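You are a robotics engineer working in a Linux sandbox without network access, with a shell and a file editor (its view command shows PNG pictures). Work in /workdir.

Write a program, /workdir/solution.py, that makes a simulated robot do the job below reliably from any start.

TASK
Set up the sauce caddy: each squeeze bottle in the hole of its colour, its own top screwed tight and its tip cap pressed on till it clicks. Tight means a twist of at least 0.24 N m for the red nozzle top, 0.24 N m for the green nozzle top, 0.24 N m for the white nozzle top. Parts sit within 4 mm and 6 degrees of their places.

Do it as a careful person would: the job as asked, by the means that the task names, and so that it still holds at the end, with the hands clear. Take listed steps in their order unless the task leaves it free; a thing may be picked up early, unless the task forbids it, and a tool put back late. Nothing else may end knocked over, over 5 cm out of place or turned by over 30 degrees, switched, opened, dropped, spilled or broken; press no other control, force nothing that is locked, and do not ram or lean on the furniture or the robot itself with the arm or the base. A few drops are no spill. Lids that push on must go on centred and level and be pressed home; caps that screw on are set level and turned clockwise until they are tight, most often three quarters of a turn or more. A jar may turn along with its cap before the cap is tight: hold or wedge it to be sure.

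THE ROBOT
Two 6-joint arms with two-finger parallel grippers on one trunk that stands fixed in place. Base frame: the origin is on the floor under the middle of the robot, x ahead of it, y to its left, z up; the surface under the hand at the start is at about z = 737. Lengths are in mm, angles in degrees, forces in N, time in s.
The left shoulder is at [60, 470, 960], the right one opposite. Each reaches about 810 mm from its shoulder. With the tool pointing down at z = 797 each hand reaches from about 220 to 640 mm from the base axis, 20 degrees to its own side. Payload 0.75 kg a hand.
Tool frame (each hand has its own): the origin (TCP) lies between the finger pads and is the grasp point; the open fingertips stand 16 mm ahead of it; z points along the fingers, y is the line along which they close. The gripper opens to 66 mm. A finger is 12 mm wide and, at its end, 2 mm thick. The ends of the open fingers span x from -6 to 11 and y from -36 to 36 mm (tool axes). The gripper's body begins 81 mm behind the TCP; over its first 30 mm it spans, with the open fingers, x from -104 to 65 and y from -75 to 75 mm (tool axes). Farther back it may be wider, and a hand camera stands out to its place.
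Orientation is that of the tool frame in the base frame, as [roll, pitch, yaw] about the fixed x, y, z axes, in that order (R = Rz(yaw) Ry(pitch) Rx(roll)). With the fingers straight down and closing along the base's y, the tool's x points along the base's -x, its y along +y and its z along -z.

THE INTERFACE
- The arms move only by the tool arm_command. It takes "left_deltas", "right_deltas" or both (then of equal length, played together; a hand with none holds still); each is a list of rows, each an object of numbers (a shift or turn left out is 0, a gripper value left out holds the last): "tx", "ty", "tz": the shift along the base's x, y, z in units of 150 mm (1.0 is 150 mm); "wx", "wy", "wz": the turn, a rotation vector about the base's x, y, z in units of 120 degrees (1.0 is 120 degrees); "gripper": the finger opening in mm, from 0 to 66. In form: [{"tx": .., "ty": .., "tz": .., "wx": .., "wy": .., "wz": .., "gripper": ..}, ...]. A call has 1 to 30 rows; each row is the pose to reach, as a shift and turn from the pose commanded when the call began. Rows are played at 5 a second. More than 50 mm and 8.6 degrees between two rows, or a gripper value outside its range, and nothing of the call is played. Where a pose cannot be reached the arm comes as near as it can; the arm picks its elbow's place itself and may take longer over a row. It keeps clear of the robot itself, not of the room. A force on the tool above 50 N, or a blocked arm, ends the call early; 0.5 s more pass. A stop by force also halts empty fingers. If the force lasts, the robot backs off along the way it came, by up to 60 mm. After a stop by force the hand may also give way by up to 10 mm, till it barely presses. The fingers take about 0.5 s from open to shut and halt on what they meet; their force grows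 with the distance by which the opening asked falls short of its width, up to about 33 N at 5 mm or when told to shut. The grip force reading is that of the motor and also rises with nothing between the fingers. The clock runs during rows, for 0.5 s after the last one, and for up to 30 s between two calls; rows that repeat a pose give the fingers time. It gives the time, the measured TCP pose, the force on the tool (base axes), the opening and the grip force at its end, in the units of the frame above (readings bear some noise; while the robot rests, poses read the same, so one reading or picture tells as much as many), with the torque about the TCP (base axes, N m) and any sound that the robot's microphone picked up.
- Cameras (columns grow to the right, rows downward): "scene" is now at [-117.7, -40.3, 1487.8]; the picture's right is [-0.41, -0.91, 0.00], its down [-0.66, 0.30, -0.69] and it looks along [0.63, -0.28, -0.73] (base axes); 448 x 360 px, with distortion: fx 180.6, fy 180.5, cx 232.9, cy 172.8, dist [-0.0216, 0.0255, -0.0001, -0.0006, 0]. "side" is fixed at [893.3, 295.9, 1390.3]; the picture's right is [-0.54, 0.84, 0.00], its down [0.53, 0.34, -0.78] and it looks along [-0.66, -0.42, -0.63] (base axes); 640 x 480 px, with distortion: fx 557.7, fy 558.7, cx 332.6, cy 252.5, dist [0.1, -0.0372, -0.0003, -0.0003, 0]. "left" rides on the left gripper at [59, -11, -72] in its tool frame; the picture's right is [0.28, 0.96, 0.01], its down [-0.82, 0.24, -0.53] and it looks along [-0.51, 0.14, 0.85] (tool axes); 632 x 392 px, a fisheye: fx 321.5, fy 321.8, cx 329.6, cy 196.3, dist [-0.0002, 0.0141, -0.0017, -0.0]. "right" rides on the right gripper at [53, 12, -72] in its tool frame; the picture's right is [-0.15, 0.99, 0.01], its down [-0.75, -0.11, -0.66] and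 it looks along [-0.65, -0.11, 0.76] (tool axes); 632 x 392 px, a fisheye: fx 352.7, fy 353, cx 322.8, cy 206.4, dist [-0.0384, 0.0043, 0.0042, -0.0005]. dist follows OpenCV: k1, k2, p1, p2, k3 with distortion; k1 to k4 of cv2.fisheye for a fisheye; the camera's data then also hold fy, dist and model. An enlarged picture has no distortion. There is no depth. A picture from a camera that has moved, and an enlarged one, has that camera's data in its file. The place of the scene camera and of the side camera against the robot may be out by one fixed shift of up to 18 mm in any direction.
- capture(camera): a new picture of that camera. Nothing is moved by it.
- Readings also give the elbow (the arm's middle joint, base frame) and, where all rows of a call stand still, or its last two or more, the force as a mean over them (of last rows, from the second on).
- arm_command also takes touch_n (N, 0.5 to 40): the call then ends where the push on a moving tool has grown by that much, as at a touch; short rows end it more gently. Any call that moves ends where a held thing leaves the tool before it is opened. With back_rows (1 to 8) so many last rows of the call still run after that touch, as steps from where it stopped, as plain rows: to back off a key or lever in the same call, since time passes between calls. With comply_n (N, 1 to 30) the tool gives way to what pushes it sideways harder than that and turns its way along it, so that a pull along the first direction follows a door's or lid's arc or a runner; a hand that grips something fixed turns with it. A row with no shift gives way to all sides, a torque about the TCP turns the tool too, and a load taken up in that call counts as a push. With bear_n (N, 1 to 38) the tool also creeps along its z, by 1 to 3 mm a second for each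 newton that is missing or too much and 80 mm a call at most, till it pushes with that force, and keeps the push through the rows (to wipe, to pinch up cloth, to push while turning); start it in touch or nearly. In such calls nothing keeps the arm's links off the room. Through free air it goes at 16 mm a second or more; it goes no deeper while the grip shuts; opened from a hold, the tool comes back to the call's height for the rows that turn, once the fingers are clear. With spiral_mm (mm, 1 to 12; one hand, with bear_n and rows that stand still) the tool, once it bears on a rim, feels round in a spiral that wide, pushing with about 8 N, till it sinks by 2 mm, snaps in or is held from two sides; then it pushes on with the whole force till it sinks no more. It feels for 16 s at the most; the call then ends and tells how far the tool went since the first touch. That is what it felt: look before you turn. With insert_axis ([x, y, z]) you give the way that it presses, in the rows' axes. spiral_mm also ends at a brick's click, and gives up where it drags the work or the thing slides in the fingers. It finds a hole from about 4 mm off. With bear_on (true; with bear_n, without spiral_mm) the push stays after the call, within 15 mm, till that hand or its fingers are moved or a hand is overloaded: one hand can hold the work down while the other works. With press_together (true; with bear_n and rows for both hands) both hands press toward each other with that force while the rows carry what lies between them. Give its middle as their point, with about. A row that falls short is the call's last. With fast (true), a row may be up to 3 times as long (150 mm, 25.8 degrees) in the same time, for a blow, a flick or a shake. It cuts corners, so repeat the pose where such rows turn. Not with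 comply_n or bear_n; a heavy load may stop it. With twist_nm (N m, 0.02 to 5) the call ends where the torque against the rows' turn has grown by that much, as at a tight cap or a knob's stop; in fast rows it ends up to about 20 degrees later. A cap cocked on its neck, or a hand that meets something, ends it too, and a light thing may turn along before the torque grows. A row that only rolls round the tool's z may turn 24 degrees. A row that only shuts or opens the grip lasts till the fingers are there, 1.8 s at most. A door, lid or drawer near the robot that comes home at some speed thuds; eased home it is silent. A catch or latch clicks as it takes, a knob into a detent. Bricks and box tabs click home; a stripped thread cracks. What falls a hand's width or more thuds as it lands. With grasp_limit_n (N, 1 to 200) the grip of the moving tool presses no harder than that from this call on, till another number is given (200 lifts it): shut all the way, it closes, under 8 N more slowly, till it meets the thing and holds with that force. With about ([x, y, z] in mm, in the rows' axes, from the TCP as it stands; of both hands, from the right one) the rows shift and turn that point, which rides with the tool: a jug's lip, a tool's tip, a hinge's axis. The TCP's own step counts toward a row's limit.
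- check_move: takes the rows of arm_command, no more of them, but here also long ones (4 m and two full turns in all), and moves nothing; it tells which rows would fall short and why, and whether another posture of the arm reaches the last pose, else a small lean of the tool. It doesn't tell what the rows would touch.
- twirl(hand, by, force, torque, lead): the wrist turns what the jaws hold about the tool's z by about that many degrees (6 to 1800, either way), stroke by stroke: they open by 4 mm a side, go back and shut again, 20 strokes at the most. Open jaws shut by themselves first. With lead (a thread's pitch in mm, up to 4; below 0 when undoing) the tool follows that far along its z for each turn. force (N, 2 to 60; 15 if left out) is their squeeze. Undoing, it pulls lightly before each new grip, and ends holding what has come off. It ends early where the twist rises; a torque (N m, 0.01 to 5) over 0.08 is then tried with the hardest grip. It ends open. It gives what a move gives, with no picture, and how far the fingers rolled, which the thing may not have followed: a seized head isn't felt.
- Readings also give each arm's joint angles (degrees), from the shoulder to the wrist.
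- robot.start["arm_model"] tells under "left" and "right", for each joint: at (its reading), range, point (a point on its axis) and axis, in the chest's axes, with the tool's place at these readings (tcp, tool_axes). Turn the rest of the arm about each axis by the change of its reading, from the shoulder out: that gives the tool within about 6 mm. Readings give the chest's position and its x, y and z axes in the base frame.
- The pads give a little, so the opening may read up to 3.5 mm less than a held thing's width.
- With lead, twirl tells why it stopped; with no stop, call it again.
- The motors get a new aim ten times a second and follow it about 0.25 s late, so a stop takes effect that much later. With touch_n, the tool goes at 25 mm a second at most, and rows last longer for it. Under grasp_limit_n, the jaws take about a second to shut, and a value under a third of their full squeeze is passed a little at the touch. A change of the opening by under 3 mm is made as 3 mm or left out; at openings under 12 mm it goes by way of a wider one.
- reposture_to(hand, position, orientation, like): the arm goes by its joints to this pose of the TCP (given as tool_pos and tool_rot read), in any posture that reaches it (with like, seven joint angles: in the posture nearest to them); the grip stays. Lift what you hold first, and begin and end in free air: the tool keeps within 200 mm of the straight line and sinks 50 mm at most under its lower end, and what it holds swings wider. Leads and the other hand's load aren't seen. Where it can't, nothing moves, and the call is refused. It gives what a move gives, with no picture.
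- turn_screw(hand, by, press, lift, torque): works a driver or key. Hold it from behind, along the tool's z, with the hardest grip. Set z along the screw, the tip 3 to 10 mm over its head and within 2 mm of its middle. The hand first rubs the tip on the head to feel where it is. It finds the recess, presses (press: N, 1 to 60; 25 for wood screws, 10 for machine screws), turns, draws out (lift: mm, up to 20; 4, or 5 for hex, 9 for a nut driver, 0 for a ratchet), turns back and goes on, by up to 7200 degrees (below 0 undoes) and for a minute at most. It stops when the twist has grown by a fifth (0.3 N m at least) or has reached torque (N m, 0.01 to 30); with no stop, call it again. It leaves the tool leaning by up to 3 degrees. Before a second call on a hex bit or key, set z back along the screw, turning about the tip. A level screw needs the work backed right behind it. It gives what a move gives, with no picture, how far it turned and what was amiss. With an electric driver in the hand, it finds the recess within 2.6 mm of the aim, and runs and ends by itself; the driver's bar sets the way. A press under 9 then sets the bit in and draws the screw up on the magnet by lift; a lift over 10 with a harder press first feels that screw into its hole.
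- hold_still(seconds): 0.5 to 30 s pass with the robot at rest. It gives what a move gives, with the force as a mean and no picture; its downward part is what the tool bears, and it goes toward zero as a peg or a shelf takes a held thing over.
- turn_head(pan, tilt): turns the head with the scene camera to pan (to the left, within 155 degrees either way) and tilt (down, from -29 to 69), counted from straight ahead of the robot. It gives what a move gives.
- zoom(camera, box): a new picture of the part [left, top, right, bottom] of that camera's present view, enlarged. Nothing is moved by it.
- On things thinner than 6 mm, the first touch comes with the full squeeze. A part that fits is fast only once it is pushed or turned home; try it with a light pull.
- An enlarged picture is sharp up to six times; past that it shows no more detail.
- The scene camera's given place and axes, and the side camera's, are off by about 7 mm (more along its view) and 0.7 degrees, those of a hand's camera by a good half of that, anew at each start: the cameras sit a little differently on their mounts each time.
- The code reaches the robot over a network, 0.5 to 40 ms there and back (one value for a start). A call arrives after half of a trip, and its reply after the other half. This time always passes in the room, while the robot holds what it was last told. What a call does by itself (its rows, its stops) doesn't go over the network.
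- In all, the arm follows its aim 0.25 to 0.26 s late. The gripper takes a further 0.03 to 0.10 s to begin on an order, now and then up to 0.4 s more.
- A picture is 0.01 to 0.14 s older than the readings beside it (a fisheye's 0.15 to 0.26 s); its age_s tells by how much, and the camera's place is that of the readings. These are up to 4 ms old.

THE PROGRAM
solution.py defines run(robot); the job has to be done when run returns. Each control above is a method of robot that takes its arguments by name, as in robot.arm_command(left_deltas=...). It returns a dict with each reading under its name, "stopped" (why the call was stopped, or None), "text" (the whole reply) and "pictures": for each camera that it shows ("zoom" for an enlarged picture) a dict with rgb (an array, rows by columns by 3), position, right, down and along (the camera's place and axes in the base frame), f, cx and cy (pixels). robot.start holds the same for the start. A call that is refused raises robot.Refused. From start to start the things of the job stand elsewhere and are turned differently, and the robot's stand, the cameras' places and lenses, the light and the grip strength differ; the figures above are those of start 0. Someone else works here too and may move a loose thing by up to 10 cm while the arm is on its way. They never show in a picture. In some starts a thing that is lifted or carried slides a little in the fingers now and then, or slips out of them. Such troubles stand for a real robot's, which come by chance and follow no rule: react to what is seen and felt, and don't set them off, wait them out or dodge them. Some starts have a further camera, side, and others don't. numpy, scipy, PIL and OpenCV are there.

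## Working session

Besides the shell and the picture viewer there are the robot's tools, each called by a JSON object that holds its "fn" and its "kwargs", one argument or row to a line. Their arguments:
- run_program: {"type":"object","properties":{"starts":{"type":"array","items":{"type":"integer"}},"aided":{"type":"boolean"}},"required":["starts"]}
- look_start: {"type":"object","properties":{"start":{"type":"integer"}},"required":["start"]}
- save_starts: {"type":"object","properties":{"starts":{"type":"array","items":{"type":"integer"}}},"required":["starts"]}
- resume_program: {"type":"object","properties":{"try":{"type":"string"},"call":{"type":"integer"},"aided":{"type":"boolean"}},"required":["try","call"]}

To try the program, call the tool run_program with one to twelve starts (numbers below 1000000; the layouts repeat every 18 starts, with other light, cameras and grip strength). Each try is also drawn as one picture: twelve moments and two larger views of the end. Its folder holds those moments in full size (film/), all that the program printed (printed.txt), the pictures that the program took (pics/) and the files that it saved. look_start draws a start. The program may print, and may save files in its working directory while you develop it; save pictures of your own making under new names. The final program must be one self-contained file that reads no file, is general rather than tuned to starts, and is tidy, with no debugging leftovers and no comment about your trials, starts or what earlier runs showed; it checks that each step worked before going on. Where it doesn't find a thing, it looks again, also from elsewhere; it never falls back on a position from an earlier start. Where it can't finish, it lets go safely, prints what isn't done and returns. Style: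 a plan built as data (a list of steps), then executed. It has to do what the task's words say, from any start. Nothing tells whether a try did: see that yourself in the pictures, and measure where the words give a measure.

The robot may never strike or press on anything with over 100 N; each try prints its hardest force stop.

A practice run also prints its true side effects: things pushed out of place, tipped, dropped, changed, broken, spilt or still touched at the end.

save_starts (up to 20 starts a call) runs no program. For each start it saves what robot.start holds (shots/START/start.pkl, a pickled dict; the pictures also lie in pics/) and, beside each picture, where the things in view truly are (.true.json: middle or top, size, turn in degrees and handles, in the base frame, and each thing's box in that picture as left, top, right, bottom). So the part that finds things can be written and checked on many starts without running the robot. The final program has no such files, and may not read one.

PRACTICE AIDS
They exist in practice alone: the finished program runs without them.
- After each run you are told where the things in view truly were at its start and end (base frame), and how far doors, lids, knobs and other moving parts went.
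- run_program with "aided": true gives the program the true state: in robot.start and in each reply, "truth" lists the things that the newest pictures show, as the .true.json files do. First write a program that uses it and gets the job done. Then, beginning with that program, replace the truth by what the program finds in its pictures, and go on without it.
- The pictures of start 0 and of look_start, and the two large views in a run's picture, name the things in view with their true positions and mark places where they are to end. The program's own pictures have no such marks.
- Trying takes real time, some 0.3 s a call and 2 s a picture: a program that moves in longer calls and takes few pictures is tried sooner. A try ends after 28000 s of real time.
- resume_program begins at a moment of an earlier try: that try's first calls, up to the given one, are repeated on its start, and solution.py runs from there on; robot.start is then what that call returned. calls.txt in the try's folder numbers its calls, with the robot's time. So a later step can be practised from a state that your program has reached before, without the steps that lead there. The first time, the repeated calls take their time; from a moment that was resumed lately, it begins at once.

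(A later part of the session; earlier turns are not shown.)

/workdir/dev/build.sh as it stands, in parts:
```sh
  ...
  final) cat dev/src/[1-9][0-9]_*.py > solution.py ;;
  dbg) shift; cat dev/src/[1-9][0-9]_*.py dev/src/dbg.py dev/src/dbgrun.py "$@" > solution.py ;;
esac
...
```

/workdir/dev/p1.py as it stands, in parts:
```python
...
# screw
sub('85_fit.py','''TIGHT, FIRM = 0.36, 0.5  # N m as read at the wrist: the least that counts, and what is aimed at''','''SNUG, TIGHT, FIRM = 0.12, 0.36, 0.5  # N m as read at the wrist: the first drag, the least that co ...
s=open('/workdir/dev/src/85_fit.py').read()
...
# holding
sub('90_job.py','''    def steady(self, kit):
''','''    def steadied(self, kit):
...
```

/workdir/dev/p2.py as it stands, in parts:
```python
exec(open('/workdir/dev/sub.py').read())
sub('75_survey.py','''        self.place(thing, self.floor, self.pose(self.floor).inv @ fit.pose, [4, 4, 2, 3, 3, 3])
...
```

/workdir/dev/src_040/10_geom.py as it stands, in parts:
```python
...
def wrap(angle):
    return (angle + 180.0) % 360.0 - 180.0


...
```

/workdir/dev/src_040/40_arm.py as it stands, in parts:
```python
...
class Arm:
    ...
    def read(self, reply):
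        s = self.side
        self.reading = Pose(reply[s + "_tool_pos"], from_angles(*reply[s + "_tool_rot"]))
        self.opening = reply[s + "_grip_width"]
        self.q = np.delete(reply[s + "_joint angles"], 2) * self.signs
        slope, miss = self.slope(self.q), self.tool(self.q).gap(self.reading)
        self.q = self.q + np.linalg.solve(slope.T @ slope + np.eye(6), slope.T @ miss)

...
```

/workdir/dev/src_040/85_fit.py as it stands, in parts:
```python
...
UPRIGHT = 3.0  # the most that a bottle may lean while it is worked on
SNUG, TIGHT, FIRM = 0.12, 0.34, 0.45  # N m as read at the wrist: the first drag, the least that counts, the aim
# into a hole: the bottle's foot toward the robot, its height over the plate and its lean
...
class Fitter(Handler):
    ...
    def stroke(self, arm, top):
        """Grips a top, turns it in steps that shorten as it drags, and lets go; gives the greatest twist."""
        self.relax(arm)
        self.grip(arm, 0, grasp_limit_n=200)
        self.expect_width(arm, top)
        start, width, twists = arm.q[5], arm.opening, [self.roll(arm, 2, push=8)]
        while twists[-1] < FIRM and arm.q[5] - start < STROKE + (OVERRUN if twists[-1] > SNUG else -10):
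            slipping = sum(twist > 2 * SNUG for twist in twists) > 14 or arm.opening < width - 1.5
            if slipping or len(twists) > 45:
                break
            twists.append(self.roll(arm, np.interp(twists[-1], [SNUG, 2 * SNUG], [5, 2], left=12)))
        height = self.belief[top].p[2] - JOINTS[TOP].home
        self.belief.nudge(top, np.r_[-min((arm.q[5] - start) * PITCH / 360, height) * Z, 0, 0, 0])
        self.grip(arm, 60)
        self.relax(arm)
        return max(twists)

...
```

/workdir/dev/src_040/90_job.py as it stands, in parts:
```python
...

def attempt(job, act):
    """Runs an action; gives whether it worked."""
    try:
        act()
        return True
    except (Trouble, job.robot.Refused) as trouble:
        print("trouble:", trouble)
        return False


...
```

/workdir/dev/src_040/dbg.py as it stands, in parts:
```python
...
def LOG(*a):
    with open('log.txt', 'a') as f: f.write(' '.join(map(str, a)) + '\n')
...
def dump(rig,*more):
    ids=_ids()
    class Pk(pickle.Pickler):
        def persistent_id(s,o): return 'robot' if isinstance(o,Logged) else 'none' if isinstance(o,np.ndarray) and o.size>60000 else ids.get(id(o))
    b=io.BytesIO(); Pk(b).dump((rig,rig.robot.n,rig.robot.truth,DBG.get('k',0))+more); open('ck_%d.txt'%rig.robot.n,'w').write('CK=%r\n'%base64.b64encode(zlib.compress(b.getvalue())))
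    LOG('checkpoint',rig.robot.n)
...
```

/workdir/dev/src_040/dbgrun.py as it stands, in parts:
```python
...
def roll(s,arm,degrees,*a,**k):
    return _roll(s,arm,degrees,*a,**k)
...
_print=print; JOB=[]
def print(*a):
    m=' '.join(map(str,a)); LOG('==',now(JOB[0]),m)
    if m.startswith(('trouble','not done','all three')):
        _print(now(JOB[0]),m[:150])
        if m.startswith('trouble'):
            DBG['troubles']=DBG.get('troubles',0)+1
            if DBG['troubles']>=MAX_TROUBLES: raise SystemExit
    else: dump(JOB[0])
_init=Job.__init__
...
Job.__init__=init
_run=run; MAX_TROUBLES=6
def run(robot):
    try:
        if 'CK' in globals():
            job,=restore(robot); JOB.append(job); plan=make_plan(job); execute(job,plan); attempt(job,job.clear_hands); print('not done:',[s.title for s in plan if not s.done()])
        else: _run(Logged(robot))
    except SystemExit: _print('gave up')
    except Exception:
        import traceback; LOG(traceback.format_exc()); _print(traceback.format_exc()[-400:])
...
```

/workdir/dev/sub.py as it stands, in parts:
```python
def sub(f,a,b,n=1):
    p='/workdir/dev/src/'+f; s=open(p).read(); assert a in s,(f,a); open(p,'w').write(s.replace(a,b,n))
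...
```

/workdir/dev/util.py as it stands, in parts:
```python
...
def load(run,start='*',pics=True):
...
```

```bash
cd /workdir && python3 dev/t3.py 35 53 | head -1; python3 dev/t3.py 35 48 | tail -1 | cut -c400-; python3 dev/t3.py 35 45 | head -2 | cut -c1-1000; python3 - <<'E'
exec(open('/workdir/dev/util.py').read())
L=load(35,53,False); last=None
for i,(n,kw,r) in enumerate(L[:420]):
    T={x['name']:x for x in r.get('truth') or []}
    if 'green nozzle top' in T and 'green squeeze bottle' in T:
        a,b=T['green nozzle top'],T['green squeeze bottle']; v=(a['yaw'],b['yaw'],wrap(a['yaw']-b['yaw']),a['centre'][2]-b['centre'][2],a.get('tilt'),b.get('tilt'))
        if v!=last and 70<v[3]<90: print(i,v,end='; ')
        last=v
E
```

```text
53 green 2:.04 13:.02 25:.06 37:.03 50:.07 61:.07 73:.05 86:.04 98:.08 109:.06 122:.06 133:.06 145:.03 157:.08 | w44.5 tilt 0 holder [0 0 0 0 0 0] | 159:.08 171:.11 183:.04 195:.08 207:.02 219:.10 231:.10 243:.11 255:.05 267:.15 271:.06 283:.01 295:.15 299:.11 311:.09 | w44.5 tilt 1 holder [0 0 0 0 0 0] | 313:.07 325:.02 337:.15 341:.04 353:.06 366:.08 378:.05 390:.09 402:.05 414:.11 426:.12 431:.07 443:.06 455:.02 467:.01 | w44.5 tilt 1 holder [0 0 1 0 0 0] | 469:.05 480:.01 493:.06 505:.05 516:.12 521:.22 523:.25 525:.24 527:.27 529:.30 531:.33 533:.34 535:.42 537:.42 539:.49 | w44.5 tilt 1 holder [-1 -1 1 0 0 0] |
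6:.09 438:.09 450:.09 462:.07 | w44.1 tilt 3 holder [-3 -2 1 0 0 -1] | 463:.11 475:.03 487:.04 499:.06 511:.07 523:.18 526:.32 528:.29 529:.36 532:.29 533:.39 535:.36 537:.36 539:.49 | w44.1 tilt 3 holder [-3 -1 1 0 0 0] |
45 green 1:.06 13:.03 25:.02 37:.05 49:.00 62:.02 73:.03 85:.11 97:.00 110:.01 122:.03 134:.02 146:-.01 158:.07 | w43.9 tilt 2 holder [-1 -1 1 0 0 0] | 159:.09 171:.02 183:.08 195:.13 200:.08 212:.08 224:.10 236:.06 248:-.02 260:.08 272:.06 284:.09 296:.00 308:.05 | w44.4 tilt 2 holder [-2 -1 0 0 0 0] | 310:.06 322:.02 334:.07 346:.10 357:.11 370:.12 375:.02 387:.05 399:.06 411:.08 423:.08 435:.07 447:.07 459:.07 | w44.4 tilt 3 holder [-3 -2 1 0 0 0] | 460:.07 473:.01 485:.02 497:.01 509:.03 521:.05 533:.14 537:.17 540:.19 543:.23 545:.25 547:.28 550:.31 551:.33 553:.28 555:.30 557:.55 | w43.8 tilt 2 holder [-1 -1 0 0 0 0] |
45 red 2:-.03 13:.05 25:.02 37:.11 49:.03 61:.03 73:.07 85:.06 98:.04 110:.05 122:.08 134:.04 146:.05 158:.09 | w43.6 tilt 2 holder [-1 -1 1 0 0 0] | 170:.01 182:.05 194:.05 206:.06 218:.03 230:.02 242:.02 255:.07 266:-.01 278:.04 291:.06 302:.03 314:.08 | w44.2 tilt 1 holder [-1 -1 0 0 0 0] | 316:.04 328:.04 340:.13 345:.11 357:.10 369:.04 381:.08 393:.10 405:.04 416:.09 428:.08 441:.06 453:.04 465:.03 | w44.4 tilt 1 holder [-1 -1 0 0 0 0] | 466:.09 478:.03 490:.03 502:.10 514:.04 526:.06 538:.12 543:.23 545:.23 547:.25 549:.28 552:.27 553:.26 555:.30 557:.34 | w44.2 tilt 1 holder [-1 -1 1 0 0 0] |
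191 (-92.0, 159.0, 109.0, 89.0, 1, 0); 195 (-91.0, 159.0, 110.0, 89.0, 1, 1); 197 (-91.0, 159.0, 110.0, 89.0, 1, 0); 199 (-91.0, 159.0, 110.0, 82.0, 0, 0); 219 (-93.0, 159.0, 108.0, 82.0, 0, 0); 220 (-105.0, 159.0, 96.0, 82.0, 0, 0); 221 (-117.0, 159.0, 84.0, 82.0, 0, 0); 222 (-129.0, 159.0, 72.0, 82.0, 0, 0); 223 (-141.0, 159.0, 60.0, 82.0, 0, 0); 224 (-153.0, 159.0, 48.0, 82.0, 0, 0); 225 (-165.0, 159.0, 36.0, 81.0, 0, 0); 226 (-177.0, 159.0, 24.0, 81.0, 0, 0); 227 (171.0, 159.0, 12.0, 81.0, 0, 0); 228 (159.0, 159.0, 0.0, 81.0, 0, 0); 229 (147.0, 159.0, -12.0, 81.0, 0, 0); 230 (135.0, 159.0, -24.0, 81.0, 0, 0); 231 (123.0, 159.0, -36.0, 81.0, 0, 0); 232 (111.0, 159.0, -48.0, 81.0, 1, 0); 233 (111.0, 159.0, -48.0, 81.0, 0, 0); 242 (110.0, 158.0, -48.0, 81.0, 0, 0); 243 (98.0, 158.0, -60.0, 80.0, 0, 0); 244 (86.0, 159.0, -73.0, 80.0, 0, 0); 245 (74.0, 159.0, -85.0, 80.0, 0, 0); 246 (62.0, 159.0, -97.0, 80.0, 0, 0); 247 (50.0, 159.0, -109.0, 80.0, 0, 0); 248 (38.0, 159.0, -121.0, 80.0, 0, 0); 249 (26.0, 159.0, -133.0, 80.0, 0, 0); 250 (14.0, 159.0, -145.0, 80.0, 0, 0); 251 (2.0, 159.0, -157.0, 79.0, 1, 0); 252 (-2.0, 159.0, -161.0, 79.0, 0, 0); 253 (-15.0, 159.0, -174.0, 79.0, 1, 1); 254 (-26.0, 158.0, 176.0, 79.0, 1, 1); 255 (-31.0, 158.0, 171.0, 79.0, 1, 1); 256 (-43.0, 158.0, 159.0, 79.0, 1, 1); 265 (-43.0, 158.0, 159.0, 80.0, 1, 1); 266 (-44.0, 159.0, 157.0, 79.0, 1, 1); 267 (-56.0, 159.0, 145.0, 79.0, 1, 1); 268 (-68.0, 158.0, 134.0, 79.0, 1, 1); 269 (-73.0, 158.0, 129.0, 79.0, 1, 1); 270 (-84.0, 158.0, 118.0, 78.0, 1, 1); 271 (-97.0, 158.0, 105.0, 78.0, 1, 1); 272 (-109.0, 158.0, 93.0, 78.0, 1, 0); 273 (-120.0, 158.0, 82.0, 78.0, 0, 0); 274 (-133.0, 158.0, 69.0, 78.0, 1, 1); 275 (-144.0, 158.0, 58.0, 78.0, 1, 1); 276 (-156.0, 158.0, 46.0, 78.0, 1, 1); 277 (-161.0, 158.0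, 41.0, 78.0, 1, 1); 278 (-174.0, 158.0, 28.0, 78.0, 1, 1); 279 (175.0, 158.0, 17.0, 78.0, 1, 1); 280 (163.0, 158.0, 5.0, 78.0, 1, 1); 281 (163.0, 158.0, 5.0, 77.0, 1, 1); 288 (161.0, 158.0, 3.0, 77.0, 1, 1); 289 (150.0, 158.0, -8.0, 77.0, 1, 1); 290 (137.0, 158.0, -21.0, 77.0, 1, 1); 291 (125.0, 158.0, -33.0, 77.0, 1, 1); 292 (114.0, 158.0, -44.0, 77.0, 1, 1); 293 (109.0, 158.0, -49.0, 77.0, 1, 1); 294 (107.0, 158.0, -51.0, 77.0, 1, 1); 295 (105.0, 158.0, -53.0, 77.0, 1, 1); 296 (103.0, 158.0, -55.0, 77.0, 1, 1); 297 (101.0, 157.0, -56.0, 77.0, 1, 1); 298 (99.0, 156.0, -57.0, 77.0, 1, 1); 299 (97.0, 156.0, -59.0, 77.0, 1, 1); 300 (95.0, 156.0, -61.0, 77.0, 1, 1); 301 (93.0, 155.0, -62.0, 77.0, 1, 1); 302 (92.0, 155.0, -63.0, 77.0, 1, 1); 340 (92.0, 155.0, -63.0, 77.0, 2, 2); 370 (92.0, 155.0, -63.0, 77.0, 3, 2); 371 (92.0, 155.0, -63.0, 77.0, 3, 3); 373 (92.0, 155.0, -63.0, 76.0, 3, 3); 374 (92.0, 156.0, -64.0, 76.0, 3, 3); 383 (92.0, 155.0, -63.0, 77.0, 1, 1); 385 (92.0, 155.0, -63.0, 77.0, 0, 0); 405 (92.0, 155.0, -63.0, 76.0, 1, 1); 406 (92.0, 155.0, -63.0, 77.0, 1, 1); 408 (63.0, 127.0, -64.0, 76.0, 1, 1); 413 (63.0, 127.0, -64.0, 77.0, 0, 0); 414 (63.0, 126.0, -63.0, 77.0, 0, 0); 417 (63.0, 126.0, -63.0, 77.0, 2, 2); 418 (63.0, 126.0, -63.0, 76.0, 4, 4); 
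```

```bash
cd /workdir && cat > dev/t17.py <<'E'
"""t17.py RUN... : last steps of each screwing as true turn relative to its end : twist"""
import sys,re; exec(open('/workdir/dev/util.py').read())
rows=[]
for R in sys.argv[1:]:
  for d in sorted(glob.glob(f'/workdir/runs/{int(R):03d}_start*')):
    S=d.split('start')[-1]; L=load(R,S,False); log=open(d+'/log.txt').read()
    marks=re.findall(r'== #(\d+) t\d+ (.*)',log)
    for (a,t),(b,_) in zip(marks,marks[1:]):
        if not t.startswith('screw') or a==b: continue
        col=t.split()[2]; seq=[]; tot=0; last=None
        for i in range(int(a),int(b)):
            n,kw,r=L[i]; T={x['name']:x for x in r.get('truth') or []}
            if col+' nozzle top' in T and col+' squeeze bottle' in T:
                rel=T[col+' nozzle top']['yaw']-T[col+' squeeze bottle']['yaw']
                tot+=0 if last is None else wrap(last-rel); last=rel
                h='left' if 'left_deltas' in kw else 'right'
                if n=='arm_command' and r[h+'_grip_width']<50: seq.append((tot,r[h+'_torque'][2]))
        seq=np.array(seq); rows.append((R,S,col,seq))
pickle.dump(rows,open('/tmp/rows.pkl','wb'))
for R,S,col,seq in rows:
    end=seq[-1,0]; pre=seq[seq[:,0]<min(end,540 if end<545 else end)-2.5] if end>536 else seq
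    ramp=seq[(seq[:,0]>end-22)&(seq[:,0]<end-2)]; k=np.polyfit(ramp[:,0]-end,ramp[:,1],1) if len(ramp)>2 else [0,0]
    print('%s/%s%s %d pre%.2f e%.2f n%d max%.2f;'%(R,S,col[0],end,pre[:,1].max(),k[1],(seq[:,1]>.24).sum(),seq[:,1].max()),end=' ')
E
python3 dev/t17.py 32 34 35
```

```text
32/1g 540 pre0.36 e0.38 n6 max0.48; 32/1r 539 pre0.27 e0.27 n6 max0.51; 32/1w 541 pre0.26 e0.30 n6 max0.57; 32/12g 541 pre0.37 e0.37 n5 max0.55; 32/12r 554 pre0.32 e0.34 n6 max0.61; 32/12w 541 pre0.35 e0.40 n9 max0.58; 32/14g 540 pre0.33 e0.37 n8 max0.91; 32/14r 539 pre0.37 e0.42 n8 max0.74; 32/14w 540 pre0.30 e0.34 n7 max0.91; 32/17g 531 pre0.45 e0.35 n5 max0.45; 32/17r 534 pre0.50 e0.43 n7 max0.50; 32/17w 539 pre0.36 e0.38 n8 max0.48; 32/3g 540 pre0.23 e0.25 n1 max0.55; 32/3r 539 pre0.19 e0.21 n1 max0.58; 32/3w 540 pre0.29 e0.29 n2 max0.51; 32/4g 539 pre0.33 e0.37 n6 max0.80; 32/4r 539 pre0.40 e0.41 n9 max0.83; 32/4w 541 pre0.30 e0.34 n6 max0.47; 32/6g 540 pre0.34 e0.40 n8 max0.77; 32/6r 540 pre0.37 e0.38 n9 max0.74; 32/6w 541 pre0.27 e0.33 n6 max0.51; 32/8g 540 pre0.33 e0.37 n8 max0.70; 32/8r 539 pre0.36 e0.38 n6 max0.54; 32/8w 540 pre0.31 e0.34 n7 max0.58; 32/9g 541 pre0.27 e0.27 n6 max0.63; 32/9r 540 pre0.32 e0.38 n6 max0.66; 32/9w 541 pre0.28 e0.28 n7 max0.49; 34/0g 540 pre0.25 e0.19 n3 max0.80; 34/0r 541 pre0.33 e0.30 n4 max0.59; 34/0w 541 pre0.27 e0.26 n5 max0.54; 34/13g 540 pre0.25 e0.28 n2 max0.55; 34/13r 540 pre0.30 e0.31 n3 max0.83; 34/13w 541 pre0.34 e0.37 n5 max0.63; 34/15g 540 pre0.32 e0.32 n7 max0.74; 34/15r 541 pre0.38 e0.43 n9 max0.74; 34/15w 540 pre0.34 e0.38 n8 max0.82; 34/16g 540 pre0.38 e0.43 n9 max0.50; 34/16r 540 pre0.42 e0.46 n8 max0.71; 34/2g 540 pre0.30 e0.31 n9 max0.45; 34/2r 540 pre0.36 e0.41 n8 max0.50; 34/2w 540 pre0.32 e0.36 n9 max0.48; 34/5g 533 pre0.48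 e0.43 n7 max0.48; 34/5r 540 pre0.35 e0.39 n8 max0.68; 34/5w 538 pre0.41 e0.48 n9 max0.45; 34/6g 540 pre0.33 e0.37 n9 max0.72; 34/6r 540 pre0.28 e0.28 n5 max0.83; 34/6w 540 pre0.27 e0.32 n6 max0.75; 34/7g 540 pre0.39 e0.45 n9 max0.66; 34/7r 538 pre0.35 e0.36 n7 max0.83; 34/7w 541 pre0.44 e0.49 n10 max0.86; 35/36g 540 pre0.43 e0.48 n11 max0.94; 35/36r 540 pre0.37 e0.44 n7 max0.66; 35/36w 540 pre0.44 e0.49 n10 max0.62; 35/37g 540 pre0.23 e0.26 n3 max0.71; 35/37r 539 pre0.27 e0.28 n2 max0.48; 35/37w 540 pre0.30 e0.28 n3 max0.50; 35/39g 540 pre0.34 e0.38 n7 max0.73; 35/39r 540 pre0.33 e0.34 n7 max0.73; 35/39w 542 pre0.27 e0.32 n6 max0.59; 35/40g 540 pre0.42 e0.46 n8 max0.78; 35/40r 540 pre0.38 e0.40 n10 max0.61; 35/40w 540 pre0.38 e0.45 n9 max0.81; 35/44g 540 pre0.31 e0.35 n7 max0.68; 35/44r 540 pre0.37 e0.41 n7 max0.57; 35/44w 540 pre0.36 e0.41 n8 max0.62; 35/45g 554 pre0.33 e0.35 n7 max0.55; 35/45r 555 pre0.28 e0.33 n7 max0.83; 35/45w 540 pre0.28 e0.24 n4 max0.89; 35/46g 540 pre0.33 e0.36 n8 max0.56; 35/46r 539 pre0.33 e0.36 n8 max0.66; 35/46w 540 pre0.32 e0.35 n7 max0.52; 35/47g 540 pre0.20 e0.22 n1 max0.45; 35/47r 540 pre0.24 e0.27 n3 max0.80; 35/47w 539 pre0.20 e0.25 n1 max0.85; 35/48g 539 pre0.39 e0.43 n10 max0.50; 35/48r 540 pre0.42 e0.45 n10 max0.50; 35/48w 538 pre0.39 e0.43 n8 max0.49; 35/50g 540 pre0.27 e0.30 n4 max0.69; 35/50r 539 pre0.30 e0.37 n5 max0.66; 35/50w 540 pre0.36 e0.36 n9 max0.77; 35/52g 540 pre0.25 e0.31 n2 max0.55; 35/52r 539 pre0.28 e0.30 n5 max0.75; 35/52w 540 pre0.27 e0.26 n4 max0.70; 35/53g 533 pre0.49 e0.40 n8 max0.49; 35/53r 541 pre0.41 e0.50 n9 max0.65; 35/53w 539 pre0.43 e0.43 n13 max0.55; 
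```

```bash
cd /workdir && python3 - <<'E'
exec(open('/workdir/dev/sub.py').read())
sub('85_fit.py','SNUG, TIGHT, FIRM = 0.12, 0.34, 0.45','SNUG, TIGHT, FIRM = 0.12, 0.34, 0.57')
sub('85_fit.py','''            slipping = sum(twist > 2 * SNUG for twist in twists) > 14 or arm.opening < width - 1.5
            if slipping or len(twists) > 45:
                break
            twists.append(self.roll(arm, np.interp(twists[-1], [SNUG, 2 * SNUG], [5, 2], left=12)))
''','''            slipping = sum(twist > 2 * SNUG for twist in twists) > 20 or arm.opening < width - 1.5
            if slipping or len(twists) > 50:
                break
            twists.append(self.roll(arm, np.interp(twists[-1], [SNUG, 2 * SNUG, FIRM], [5, 2, 1], left=12)))
''')
sub('90_job.py','''def attempt(job, act):
    """Runs an action; gives whether it worked."""
    try:
        act()
        return True
    except (Trouble, job.robot.Refused) as trouble:
''','''def attempt(act):
    """Runs an action; gives whether it worked. No error may end the job with something still in the hands."""
    try:
        act()
        return True
    except Exception as trouble:
''')
s=open('/workdir/dev/src/90_job.py').read().replace('attempt(job, ','attempt('); open('/workdir/dev/src/90_job.py','w').write(s)
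sub('dbgrun.py','attempt(job,job.clear_hands)','attempt(job.clear_hands)')
sub('dbgrun.py','''        if m.startswith('trouble'):
''','''        if m.startswith('trouble'):
            if not isinstance(a[1],Trouble):
                import traceback; LOG(traceback.format_exc()); _print('EXC',traceback.format_exc()[-300:])
''')
sub('dbgrun.py','MAX_TROUBLES=6','MAX_TROUBLES=10')
E
grep -n "attempt" dev/src/*.py; dev/build.sh dbg && timeout 500 python3 dev/replay.py 35 36 | tail -3; tail -3 /tmp/replay/log.txt | cut -c1-150; STARTS="3" dev/mockall.sh; dev/build.sh dbg
```

```text
dev/src/85_fit.py:29:        for attempt in range(7):
dev/src/85_fit.py:35:            feel = [goal(joint.mouth - 3, (1 + attempt % 4 / 2) * rz(phi) @ X) for phi in range(0, 361, 60) if attempt]
dev/src/90_job.py:201:def attempt(act):
dev/src/90_job.py:221:        if not attempt(step.act):
dev/src/90_job.py:223:            while failures[None] < PATIENCE and not attempt(job.start_over):
dev/src/90_job.py:230:    if not any(attempt(job.look_round) for _ in range(3)):
dev/src/90_job.py:235:    attempt(job.clear_hands)
dev/src/dbgrun.py:74:            job,=restore(robot); JOB.append(job); plan=make_plan(job); execute(job,plan); attempt(job.clear_hands); print('not done:',[s.title for s in plan if not s.done()])
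2494 solution.py
#162 t215 trouble: the green bottle can't be held where it stands
#1177 t1604 all three bottles stand in the caddy, closed and capped
    v219 #1177 scene green bottle ok 0.79 n304 s1.8 moved [ 0.7  0.5  0.  -0.8  0.5  0.3] d963 0.6s
    v220 #1177 scene white bottle ok 0.70 n304 s2.5 moved [ 1.3 -0.8  0.7 -1.   0.7 -1.1] d959 0.5s
== #1177 t1604 all three bottles stand in the caddy, closed and capped
3  cpu 58s robot 925s calls [530, 12] | shift red bottle | shift green top | all three bottles stand in the caddy, closed and capped
2494 solution.py
```

{"fn": "run_program", "kwargs": {
  "starts": [66,67,68,69,70,71,72,73,74,75,76,77],
  "aided": true
}}

```text
start 66: the program ran to its end; ended at 1731 s after 1251 calls; force stops 1, the hardest at 50 N; side effects: none; picture: runs/041_start66/film.png
truly, at the start (base frame, mm): wooden sauce caddy middle [528.0, 75.0, 776.0], turned -77.0 degrees; red squeeze bottle middle [360.0, 171.0, 809.0], turned 30.0 degrees; green squeeze bottle middle [492.0, 341.0, 809.0], turned -10.0 degrees; white squeeze bottle middle [328.0, 365.0, 809.0], turned -141.0 degrees; red nozzle top middle [318.0, 39.0, 767.0], turned -155.0 degrees; red tip cap middle [337.0, -12.0, 750.0], turned -44.0 degrees; green nozzle top middle [358.0, -103.0, 767.0], turned 118.0 degrees; green tip cap middle [465.0, -250.0, 750.0], turned -106.0 degrees; white nozzle top middle [401.0, -193.0, 767.0], turned -179.0 degrees; white tip cap middle [578.0, -224.0, 750.0], turned 9.0 degrees; yellow drying board middle [439.0, 76.0, 738.0], turned -83.0 degrees; sauce caddy leaflet middle [743.0, 210.0, 866.0], turned -82.0 degrees
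truly, at the end (base frame, mm): wooden sauce caddy middle [526.0, 76.0, 776.0], turned -77.0 degrees; red squeeze bottle middle [518.0, 159.0, 817.0], turned 57.0 degrees; green squeeze bottle middle [537.0, 78.0, 817.0], turned -55.0 degrees; white squeeze bottle middle [555.0, -2.0, 817.0], turned 159.0 degrees; red nozzle top middle [518.0, 159.0, 894.0], turned 47.0 degrees; red tip cap middle [518.0, 159.0, 916.0], turned -34.0 degrees; green nozzle top middle [537.0, 78.0, 894.0], turned -23.0 degrees; green tip cap middle [537.0, 78.0, 916.0], turned -128.0 degrees; white nozzle top middle [555.0, -2.0, 894.0], turned 23.0 degrees; white tip cap middle [555.0, -2.0, 916.0], turned -47.0 degrees
#401 t537 trouble: the green cap doesn't click
#1251 t1731 all three bottles stand in the caddy, closed and capped

start 67: the program ran to its end; ended at 1483 s after 1094 calls; force stops 0; side effects: none; picture: runs/041_start67/film.png
truly, at the start (base frame, mm): wooden sauce caddy middle [557.0, 0.0, 776.0], turned -109.0 degrees; red squeeze bottle middle [646.0, 223.0, 809.0], turned 160.0 degrees; green squeeze bottle middle [356.0, 38.0, 809.0], turned 29.0 degrees; white squeeze bottle middle [401.0, 334.0, 809.0], turned 166.0 degrees; red nozzle top middle [471.0, -223.0, 767.0], turned -167.0 degrees; red tip cap middle [470.0, -304.0, 750.0], turned 33.0 degrees; green nozzle top middle [552.0, -376.0, 767.0], turned 168.0 degrees; green tip cap middle [544.0, -191.0, 750.0], turned -31.0 degrees; white nozzle top middle [366.0, -84.0, 767.0], turned -44.0 degrees; white tip cap middle [513.0, -313.0, 750.0], turned -133.0 degrees; yellow drying board middle [486.0, 15.0, 738.0], turned -98.0 degrees
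truly, at the end (base frame, mm): wooden sauce caddy middle [497.0, 62.0, 776.0], turned -108.0 degrees; red squeeze bottle middle [532.0, 135.0, 817.0], turned 121.0 degrees; green squeeze bottle middle [508.0, 58.0, 817.0], turned 60.0 degrees; white squeeze bottle middle [482.0, -19.0, 817.0], turned 155.0 degrees; red nozzle top middle [532.0, 135.0, 894.0], turned 42.0 degrees; red tip cap middle [532.0, 135.0, 916.0], turned -58.0 degrees; green nozzle top middle [508.0, 58.0, 894.0], turned 53.0 degrees; green tip cap middle [508.0, 58.0, 916.0], turned 9.0 degrees; white nozzle top middle [482.0, -19.0, 894.0], turned 99.0 degrees; white tip cap middle [482.0, -19.0, 916.0], turned -122.0 degrees
#99 t137 trouble: the caddy is not where it should be
#1094 t1483 all three bottles stand in the caddy, closed and capped

start 68: the program ran to its end; ended at 1658 s after 1148 calls; force stops 0; side effects: none; picture: runs/041_start68/film.png
truly, at the start (base frame, mm): wooden sauce caddy middle [533.0, -21.0, 773.0], turned 108.0 degrees; red squeeze bottle middle [343.0, 221.0, 806.0], turned 30.0 degrees; green squeeze bottle middle [378.0, 324.0, 806.0], turned 163.0 degrees; white squeeze bottle middle [464.0, 240.0, 806.0], turned -164.0 degrees; red nozzle top middle [373.0, 101.0, 764.0], turned -111.0 degrees; red tip cap middle [548.0, -296.0, 747.0], turned 160.0 degrees; green nozzle top middle [446.0, -265.0, 764.0], turned -41.0 degrees; green tip cap middle [625.0, -316.0, 747.0], turned 34.0 degrees; white nozzle top middle [441.0, -25.0, 764.0], turned 149.0 degrees; white tip cap middle [328.0, -68.0, 747.0], turned 55.0 degrees; yellow drying board middle [456.0, 24.0, 735.0], turned -79.0 degrees
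truly, at the end (base frame, mm): wooden sauce caddy middle [533.0, -21.0, 773.0], turned 108.0 degrees; red squeeze bottle middle [547.0, -101.0, 814.0], turned -92.0 degrees; green squeeze bottle middle [522.0, -24.0, 814.0], turned 162.0 degrees; white squeeze bottle middle [496.0, 54.0, 814.0], turned -178.0 degrees; red nozzle top middle [547.0, -101.0, 891.0], turned 4.0 degrees; red tip cap middle [547.0, -101.0, 913.0], turned -166.0 degrees; green nozzle top middle [522.0, -24.0, 891.0], turned 170.0 degrees; green tip cap middle [522.0, -24.0, 913.0], turned -33.0 degrees; white nozzle top middle [496.0, 54.0, 891.0], turned -26.0 degrees; white tip cap middle [496.0, 54.0, 913.0], turned -35.0 degrees
#829 t1221 trouble: the white top is not where it should be
#1148 t1658 all three bottles stand in the caddy, closed and capped

start 69: the program ran to its end; ended at 1825 s after 1334 calls; force stops 0; side effects: none; picture: runs/041_start69/film.png
truly, at the start (base frame, mm): wooden sauce caddy middle [512.0, -155.0, 782.0], turned -98.0 degrees; red squeeze bottle middle [480.0, 181.0, 815.0], turned -6.0 degrees; green squeeze bottle middle [575.0, 83.0, 815.0], turned 66.0 degrees; white squeeze bottle middle [372.0, 118.0, 815.0], turned 128.0 degrees; red nozzle top middle [257.0, -399.0, 773.0], turned -101.0 degrees; red tip cap middle [495.0, -424.0, 756.0], turned 32.0 degrees; green nozzle top middle [328.0, -43.0, 773.0], turned 7.0 degrees; green tip cap middle [394.0, -286.0, 756.0], turned -31.0 degrees; white nozzle top middle [334.0, -172.0, 773.0], turned -137.0 degrees; white tip cap middle [243.0, -336.0, 756.0], turned -109.0 degrees; yellow drying board middle [428.0, -117.0, 744.0], turned -102.0 degrees; sauce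 caddy leaflet middle [691.0, -230.0, 872.0], turned -101.0 degrees
truly, at the end (base frame, mm): wooden sauce caddy middle [509.0, -155.0, 782.0], turned -98.0 degrees; red squeeze bottle middle [530.0, -74.0, 823.0], turned -9.0 degrees; green squeeze bottle middle [520.0, -156.0, 823.0], turned -24.0 degrees; white squeeze bottle middle [508.0, -237.0, 823.0], turned 90.0 degrees; red nozzle top middle [530.0, -74.0, 900.0], turned 26.0 degrees; red tip cap middle [530.0, -74.0, 922.0], turned -128.0 degrees; green nozzle top middle [520.0, -156.0, 900.0], turned 112.0 degrees; green tip cap middle [520.0, -156.0, 922.0], turned 172.0 degrees; white nozzle top middle [508.0, -237.0, 900.0], turned 36.0 degrees; white tip cap middle [508.0, -237.0, 922.0], turned -132.0 degrees
#136 t222 trouble: the left arm was held up on its way
#205 t322 trouble: the green top is not where it should be
#514 t720 trouble: the right arm was held up on its way
#1252 t1714 trouble: something lies under the green bottle
#1334 t1825 all three bottles stand in the caddy, closed and capped

start 70: the program ran to its end; ended at 1830 s after 1255 calls; force stops 0; side effects: none; picture: runs/041_start70/film.png
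truly, at the start (base frame, mm): wooden sauce caddy middle [493.0, 61.0, 779.0], turned -71.0 degrees; red squeeze bottle middle [309.0, 399.0, 812.0], turned 23.0 degrees; green squeeze bottle middle [293.0, 238.0, 812.0], turned 177.0 degrees; white squeeze bottle middle [323.0, 154.0, 812.0], turned 154.0 degrees; red nozzle top middle [528.0, -222.0, 770.0], turned -157.0 degrees; red tip cap middle [315.0, -94.0, 753.0], turned -28.0 degrees; green nozzle top middle [328.0, 59.0, 770.0], turned -71.0 degrees; green tip cap middle [581.0, -291.0, 753.0], turned 167.0 degrees; white nozzle top middle [552.0, -145.0, 770.0], turned -144.0 degrees; white tip cap middle [624.0, -195.0, 743.0], turned -148.0 degrees; yellow drying board middle [434.0, 76.0, 741.0], turned -86.0 degrees
truly, at the end (base frame, mm): wooden sauce caddy middle [494.0, 61.0, 779.0], turned -71.0 degrees; red squeeze bottle middle [478.0, 141.0, 820.0], turned 104.0 degrees; green squeeze bottle middle [505.0, 64.0, 820.0], turned 97.0 degrees; white squeeze bottle middle [531.0, -12.0, 820.0], turned 79.0 degrees; red nozzle top middle [478.0, 141.0, 897.0], turned 68.0 degrees; red tip cap middle [478.0, 141.0, 919.0], turned -32.0 degrees; green nozzle top middle [505.0, 64.0, 897.0], turned 148.0 degrees; green tip cap middle [505.0, 64.0, 919.0], turned -48.0 degrees; white nozzle top middle [531.0, -12.0, 897.0], turned 82.0 degrees; white tip cap middle [531.0, -12.0, 919.0], turned -169.0 degrees
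#1255 t1830 all three bottles stand in the caddy, closed and capped

start 71: the program ran to its end; ended at 1605 s after 1160 calls; force stops 0; side effects: none; picture: runs/041_start71/film.png
truly, at the start (base frame, mm): wooden sauce caddy middle [513.0, -151.0, 779.0], turned -100.0 degrees; red squeeze bottle middle [518.0, 111.0, 812.0], turned -179.0 degrees; green squeeze bottle middle [517.0, 268.0, 812.0], turned 151.0 degrees; white squeeze bottle middle [364.0, -44.0, 812.0], turned 146.0 degrees; red nozzle top middle [391.0, -161.0, 770.0], turned -160.0 degrees; red tip cap middle [232.0, -340.0, 753.0], turned 154.0 degrees; green nozzle top middle [490.0, -392.0, 770.0], turned -125.0 degrees; green tip cap middle [326.0, -332.0, 753.0], turned 168.0 degrees; white nozzle top middle [251.0, -426.0, 770.0], turned 176.0 degrees; white tip cap middle [276.0, -363.0, 753.0], turned 130.0 degrees; yellow drying board middle [431.0, -124.0, 741.0], turned -104.0 degrees; sauce caddy leaflet middle [748.0, -219.0, 869.0], turned -94.0 degrees
truly, at the end (base frame, mm): wooden sauce caddy middle [498.0, -143.0, 779.0], turned -98.0 degrees; red squeeze bottle middle [521.0, -64.0, 820.0], turned 127.0 degrees; green squeeze bottle middle [508.0, -144.0, 820.0], turned 112.0 degrees; white squeeze bottle middle [498.0, -225.0, 820.0], turned 121.0 degrees; red nozzle top middle [521.0, -64.0, 897.0], turned 12.0 degrees; red tip cap middle [521.0, -64.0, 919.0], turned -139.0 degrees; green nozzle top middle [508.0, -144.0, 897.0], turned 70.0 degrees; green tip cap middle [508.0, -144.0, 919.0], turned -162.0 degrees; white nozzle top middle [498.0, -225.0, 897.0], turned -74.0 degrees; white tip cap middle [498.0, -225.0, 919.0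], turned -160.0 degrees
truly, parts that move: brown carton back bottom flap turns from 90 (shut) to 0 (open) degrees: 0 at the start, 0 to 0 on the way, 0 at the end
#739 t993 trouble: the red bottle doesn't stand in its hole
#760 t1039 trouble: the red bottle has moved
#1160 t1605 all three bottles stand in the caddy, closed and capped

start 72: the program ran to its end; ended at 1562 s after 1102 calls; force stops 0; side effects: none; picture: runs/041_start72/film.png
truly, at the start (base frame, mm): wooden sauce caddy middle [468.0, -115.0, 780.0], turned -99.0 degrees; red squeeze bottle middle [530.0, 109.0, 813.0], turned -104.0 degrees; green squeeze bottle middle [370.0, 162.0, 813.0], turned -96.0 degrees; white squeeze bottle middle [612.0, 82.0, 813.0], turned 138.0 degrees; red nozzle top middle [350.0, -72.0, 770.0], turned -143.0 degrees; red tip cap middle [408.0, -294.0, 754.0], turned 54.0 degrees; green nozzle top middle [391.0, -493.0, 770.0], turned -129.0 degrees; green tip cap middle [321.0, -468.0, 754.0], turned 103.0 degrees; white nozzle top middle [266.0, -218.0, 770.0], turned 95.0 degrees; white tip cap middle [297.0, -342.0, 754.0], turned 141.0 degrees; yellow drying board middle [415.0, -99.0, 742.0], turned -104.0 degrees; sauce caddy leaflet middle [680.0, -240.0, 869.0], turned -104.0 degrees
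truly, at the end (base frame, mm): wooden sauce caddy middle [468.0, -117.0, 780.0], turned -100.0 degrees; red squeeze bottle middle [493.0, -40.0, 821.0], turned -129.0 degrees; green squeeze bottle middle [478.0, -118.0, 821.0], turned -137.0 degrees; white squeeze bottle middle [465.0, -199.0, 821.0], turned 99.0 degrees; red nozzle top middle [493.0, -40.0, 897.0], turned 56.0 degrees; red tip cap middle [493.0, -40.0, 919.0], turned -57.0 degrees; green nozzle top middle [478.0, -118.0, 897.0], turned 92.0 degrees; green tip cap middle [478.0, -118.0, 919.0], turned -158.0 degrees; white nozzle top middle [465.0, -199.0, 897.0], turned -69.0 degrees; white tip cap middle [465.0, -199.0, 919.0], turned -149.0 degrees
#794 t1136 trouble: the white top is not where it should be
#1102 t1562 all three bottles stand in the caddy, closed and capped

start 73: the program ran to its end; ended at 1519 s after 1059 calls; force stops 0; side effects: sauce white is still touched; sauce white top is still touched; picture: runs/041_start73/film.png
truly, at the start (base frame, mm): wooden sauce caddy middle [532.0, 32.0, 780.0], turned -107.0 degrees; red squeeze bottle middle [445.0, 402.0, 813.0], turned -144.0 degrees; green squeeze bottle middle [620.0, 261.0, 813.0], turned -2.0 degrees; white squeeze bottle middle [370.0, 118.0, 813.0], turned 8.0 degrees; red nozzle top middle [316.0, -344.0, 771.0], turned -127.0 degrees; red tip cap middle [444.0, -285.0, 754.0], turned 13.0 degrees; green nozzle top middle [378.0, -3.0, 771.0], turned -90.0 degrees; green tip cap middle [343.0, -176.0, 754.0], turned 178.0 degrees; white nozzle top middle [621.0, -207.0, 767.0], turned -130.0 degrees; white tip cap middle [505.0, -247.0, 754.0], turned -12.0 degrees; yellow drying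 board middle [467.0, 31.0, 742.0], turned -93.0 degrees
truly, at the end (base frame, mm): wooden sauce caddy middle [529.0, 33.0, 780.0], turned -106.0 degrees; red squeeze bottle middle [563.0, 108.0, 821.0], turned -87.0 degrees; green squeeze bottle middle [540.0, 32.0, 821.0], turned -9.0 degrees; white squeeze bottle middle [349.0, -118.0, 814.0], turned -3.0 degrees; red nozzle top middle [563.0, 108.0, 898.0], turned 115.0 degrees; red tip cap middle [563.0, 108.0, 920.0], turned -5.0 degrees; green nozzle top middle [540.0, 32.0, 898.0], turned 113.0 degrees; green tip cap middle [540.0, 32.0, 920.0], turned -111.0 degrees; white nozzle top middle [353.0, -117.0, 1096.0], turned -68.0 degrees; white tip cap middle [507.0, -248.0, 754.0], turned -32.0 degrees; yellow drying board middle [467.0, 31.0, 742.0], turned -93.0 degrees
#456 t639 trouble: the green cap doesn't click
#1043 t1423 trouble: the white top doesn't go onto the white bottle
#1045 t1425 trouble: there is no place to put the white top down
#1047 t1439 trouble: there is no place to put the white top down
#1049 t1453 trouble: there is no place to put the white top down
#1051 t1466 trouble: there is no place to put the white top down
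#1053 t1480 trouble: there is no place to put the white top down
#1055 t1494 trouble: there is no place to put the white top down
#1057 t1507 trouble: there is no place to put the white top down
#1059 t1519 trouble: there is no place to put the white top down
gave up

start 74: the program ran to its end; ended at 1601 s after 1163 calls; force stops 0; side effects: none; picture: runs/041_start74/film.png
truly, at the start (base frame, mm): wooden sauce caddy middle [522.0, 67.0, 792.0], turned -75.0 degrees; red squeeze bottle middle [306.0, 217.0, 825.0], turned -26.0 degrees; green squeeze bottle middle [317.0, 90.0, 825.0], turned -19.0 degrees; white squeeze bottle middle [512.0, 408.0, 825.0], turned 81.0 degrees; red nozzle top middle [360.0, -93.0, 782.0], turned 86.0 degrees; red tip cap middle [370.0, -283.0, 766.0], turned -129.0 degrees; green nozzle top middle [355.0, -16.0, 782.0], turned 112.0 degrees; green tip cap middle [550.0, -124.0, 766.0], turned 104.0 degrees; white nozzle top middle [567.0, -294.0, 782.0], turned 47.0 degrees; white tip cap middle [578.0, -162.0, 766.0], turned 96.0 degrees; yellow drying board middle [447.0, 93.0, 754.0], turned -87.0 degrees
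truly, at the end (base frame, mm): wooden sauce caddy middle [519.0, 71.0, 792.0], turned -75.0 degrees; red squeeze bottle middle [507.0, 151.0, 833.0], turned 73.0 degrees; green squeeze bottle middle [531.0, 72.0, 833.0], turned -30.0 degrees; white squeeze bottle middle [552.0, -5.0, 833.0], turned 18.0 degrees; red nozzle top middle [507.0, 151.0, 910.0], turned -62.0 degrees; red tip cap middle [507.0, 151.0, 932.0], turned -98.0 degrees; green nozzle top middle [531.0, 72.0, 910.0], turned 2.0 degrees; green tip cap middle [531.0, 72.0, 932.0], turned 161.0 degrees; white nozzle top middle [552.0, -5.0, 910.0], turned -112.0 degrees; white tip cap middle [552.0, -5.0, 932.0], turned -96.0 degrees
#139 t228 trouble: the green top is not where it should be
#862 t1158 trouble: neither hand can get at the white cap
#1163 t1601 all three bottles stand in the caddy, closed and capped

start 75: the program ran to its end; ended at 1584 s after 1163 calls; force stops 0; side effects: none; picture: runs/041_start75/film.png
truly, at the start (base frame, mm): wooden sauce caddy middle [563.0, -18.0, 780.0], turned -90.0 degrees; red squeeze bottle middle [365.0, 23.0, 813.0], turned -132.0 degrees; green squeeze bottle middle [382.0, 321.0, 813.0], turned -135.0 degrees; white squeeze bottle middle [390.0, 134.0, 813.0], turned 5.0 degrees; red nozzle top middle [593.0, -295.0, 770.0], turned -13.0 degrees; red tip cap middle [583.0, -428.0, 754.0], turned 102.0 degrees; green nozzle top middle [387.0, -88.0, 770.0], turned 163.0 degrees; green tip cap middle [488.0, -280.0, 754.0], turned 121.0 degrees; white nozzle top middle [418.0, -221.0, 770.0], turned 10.0 degrees; white tip cap middle [360.0, -380.0, 754.0], turned 137.0 degrees; yellow drying board middle [491.0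, -42.0, 742.0], turned -90.0 degrees
truly, at the end (base frame, mm): wooden sauce caddy middle [562.0, -19.0, 780.0], turned -90.0 degrees; red squeeze bottle middle [574.0, 63.0, 821.0], turned -126.0 degrees; green squeeze bottle middle [574.0, -20.0, 821.0], turned -170.0 degrees; white squeeze bottle middle [573.0, -102.0, 821.0], turned -18.0 degrees; red nozzle top middle [574.0, 63.0, 897.0], turned -168.0 degrees; red tip cap middle [574.0, 63.0, 919.0], turned -116.0 degrees; green nozzle top middle [574.0, -20.0, 897.0], turned 26.0 degrees; green tip cap middle [574.0, -20.0, 919.0], turned -100.0 degrees; white nozzle top middle [573.0, -102.0, 897.0], turned 173.0 degrees; white tip cap middle [573.0, -102.0, 919.0], turned -151.0 degrees
#1163 t1584 all three bottles stand in the caddy, closed and capped

start 76: the program ran to its end; ended at 1595 s after 1105 calls; force stops 0; side effects: none; picture: runs/041_start76/film.png
truly, at the start (base frame, mm): wooden sauce caddy middle [453.0, 301.0, 776.0], turned -72.0 degrees; red squeeze bottle middle [318.0, 264.0, 809.0], turned 78.0 degrees; green squeeze bottle middle [238.0, 263.0, 809.0], turned -121.0 degrees; white squeeze bottle middle [307.0, 153.0, 809.0], turned -131.0 degrees; red nozzle top middle [301.0, 22.0, 767.0], turned 93.0 degrees; red tip cap middle [606.0, -274.0, 750.0], turned -74.0 degrees; green nozzle top middle [385.0, -238.0, 767.0], turned -41.0 degrees; green tip cap middle [344.0, -218.0, 750.0], turned 87.0 degrees; white nozzle top middle [577.0, -127.0, 767.0], turned -153.0 degrees; white tip cap middle [305.0, -90.0, 750.0], turned -92.0 degrees; yellow drying board middle [418.0, 55.0, 738.0], turned -80.0 degrees; sauce caddy leaflet middle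 [708.0, 105.0, 866.0], turned -84.0 degrees
truly, at the end (base frame, mm): wooden sauce caddy middle [451.0, 302.0, 776.0], turned -72.0 degrees; red squeeze bottle middle [437.0, 382.0, 817.0], turned 95.0 degrees; green squeeze bottle middle [461.0, 305.0, 817.0], turned -105.0 degrees; white squeeze bottle middle [486.0, 228.0, 817.0], turned 80.0 degrees; red nozzle top middle [437.0, 382.0, 894.0], turned -43.0 degrees; red tip cap middle [437.0, 382.0, 916.0], turned 38.0 degrees; green nozzle top middle [461.0, 305.0, 894.0], turned -169.0 degrees; green tip cap middle [461.0, 305.0, 916.0], turned -35.0 degrees; white nozzle top middle [486.0, 228.0, 894.0], turned -180.0 degrees; white tip cap middle [486.0, 228.0, 916.0], turned 19.0 degrees
truly, parts that move: brown carton back bottom flap turns from 90 (shut) to 0 (open) degrees: 0 at the start, 0 to 0 on the way, 0 at the end
#1105 t1594 all three bottles stand in the caddy, closed and capped

start 77: the program ran to its end; ended at 1908 s after 1324 calls; force stops 0; side effects: none; picture: runs/041_start77/film.png
truly, at the start (base frame, mm): wooden sauce caddy middle [537.0, 62.0, 782.0], turned -58.0 degrees; red squeeze bottle middle [509.0, 282.0, 815.0], turned 155.0 degrees; green squeeze bottle middle [312.0, 218.0, 815.0], turned -120.0 degrees; white squeeze bottle middle [368.0, 137.0, 815.0], turned 25.0 degrees; red nozzle top middle [420.0, -151.0, 772.0], turned 1.0 degrees; red tip cap middle [358.0, -44.0, 756.0], turned 168.0 degrees; green nozzle top middle [508.0, -261.0, 772.0], turned -116.0 degrees; green tip cap middle [687.0, -239.0, 756.0], turned -105.0 degrees; white nozzle top middle [407.0, 46.0, 772.0], turned -170.0 degrees; white tip cap middle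 [672.0, -204.0, 756.0], turned -139.0 degrees; yellow drying board middle [486.0, 52.0, 744.0], turned -77.0 degrees
truly, at the end (base frame, mm): wooden sauce caddy middle [536.0, 61.0, 782.0], turned -58.0 degrees; red squeeze bottle middle [501.0, 136.0, 823.0], turned 120.0 degrees; green squeeze bottle middle [426.0, 305.0, 815.0], turned -122.0 degrees; white squeeze bottle middle [589.0, -4.0, 823.0], turned -3.0 degrees; red nozzle top middle [501.0, 136.0, 900.0], turned -154.0 degrees; red tip cap middle [501.0, 136.0, 922.0], turned -130.0 degrees; green nozzle top middle [463.0, -340.0, 772.0], turned -72.0 degrees; green tip cap middle [754.0, -227.0, 746.0], turned 20.0 degrees; white nozzle top middle [589.0, -4.0, 900.0], turned 25.0 degrees; white tip cap middle [589.0, -4.0, 922.0], turned -177.0 degrees; yellow drying board middle [487.0, 52.0, 744.0], turned -77.0 degrees
#101 t156 trouble: the green cap is not rightly between the fingers
#109 t167 trouble: the green cap is not where it should be
#135 t192 trouble: neither hand can get at the green cap
#328 t459 trouble: neither hand can get at the green cap
#691 t953 trouble: the white cap has slipped
#1168 t1616 trouble: neither hand can get at the green cap
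#1205 t1694 trouble: neither hand can get at the green cap
#1246 t1770 trouble: neither hand can get at the green cap
#1283 t1836 trouble: neither hand can get at the green cap
#1324 t1908 trouble: neither hand can get at the green cap
gave up
```

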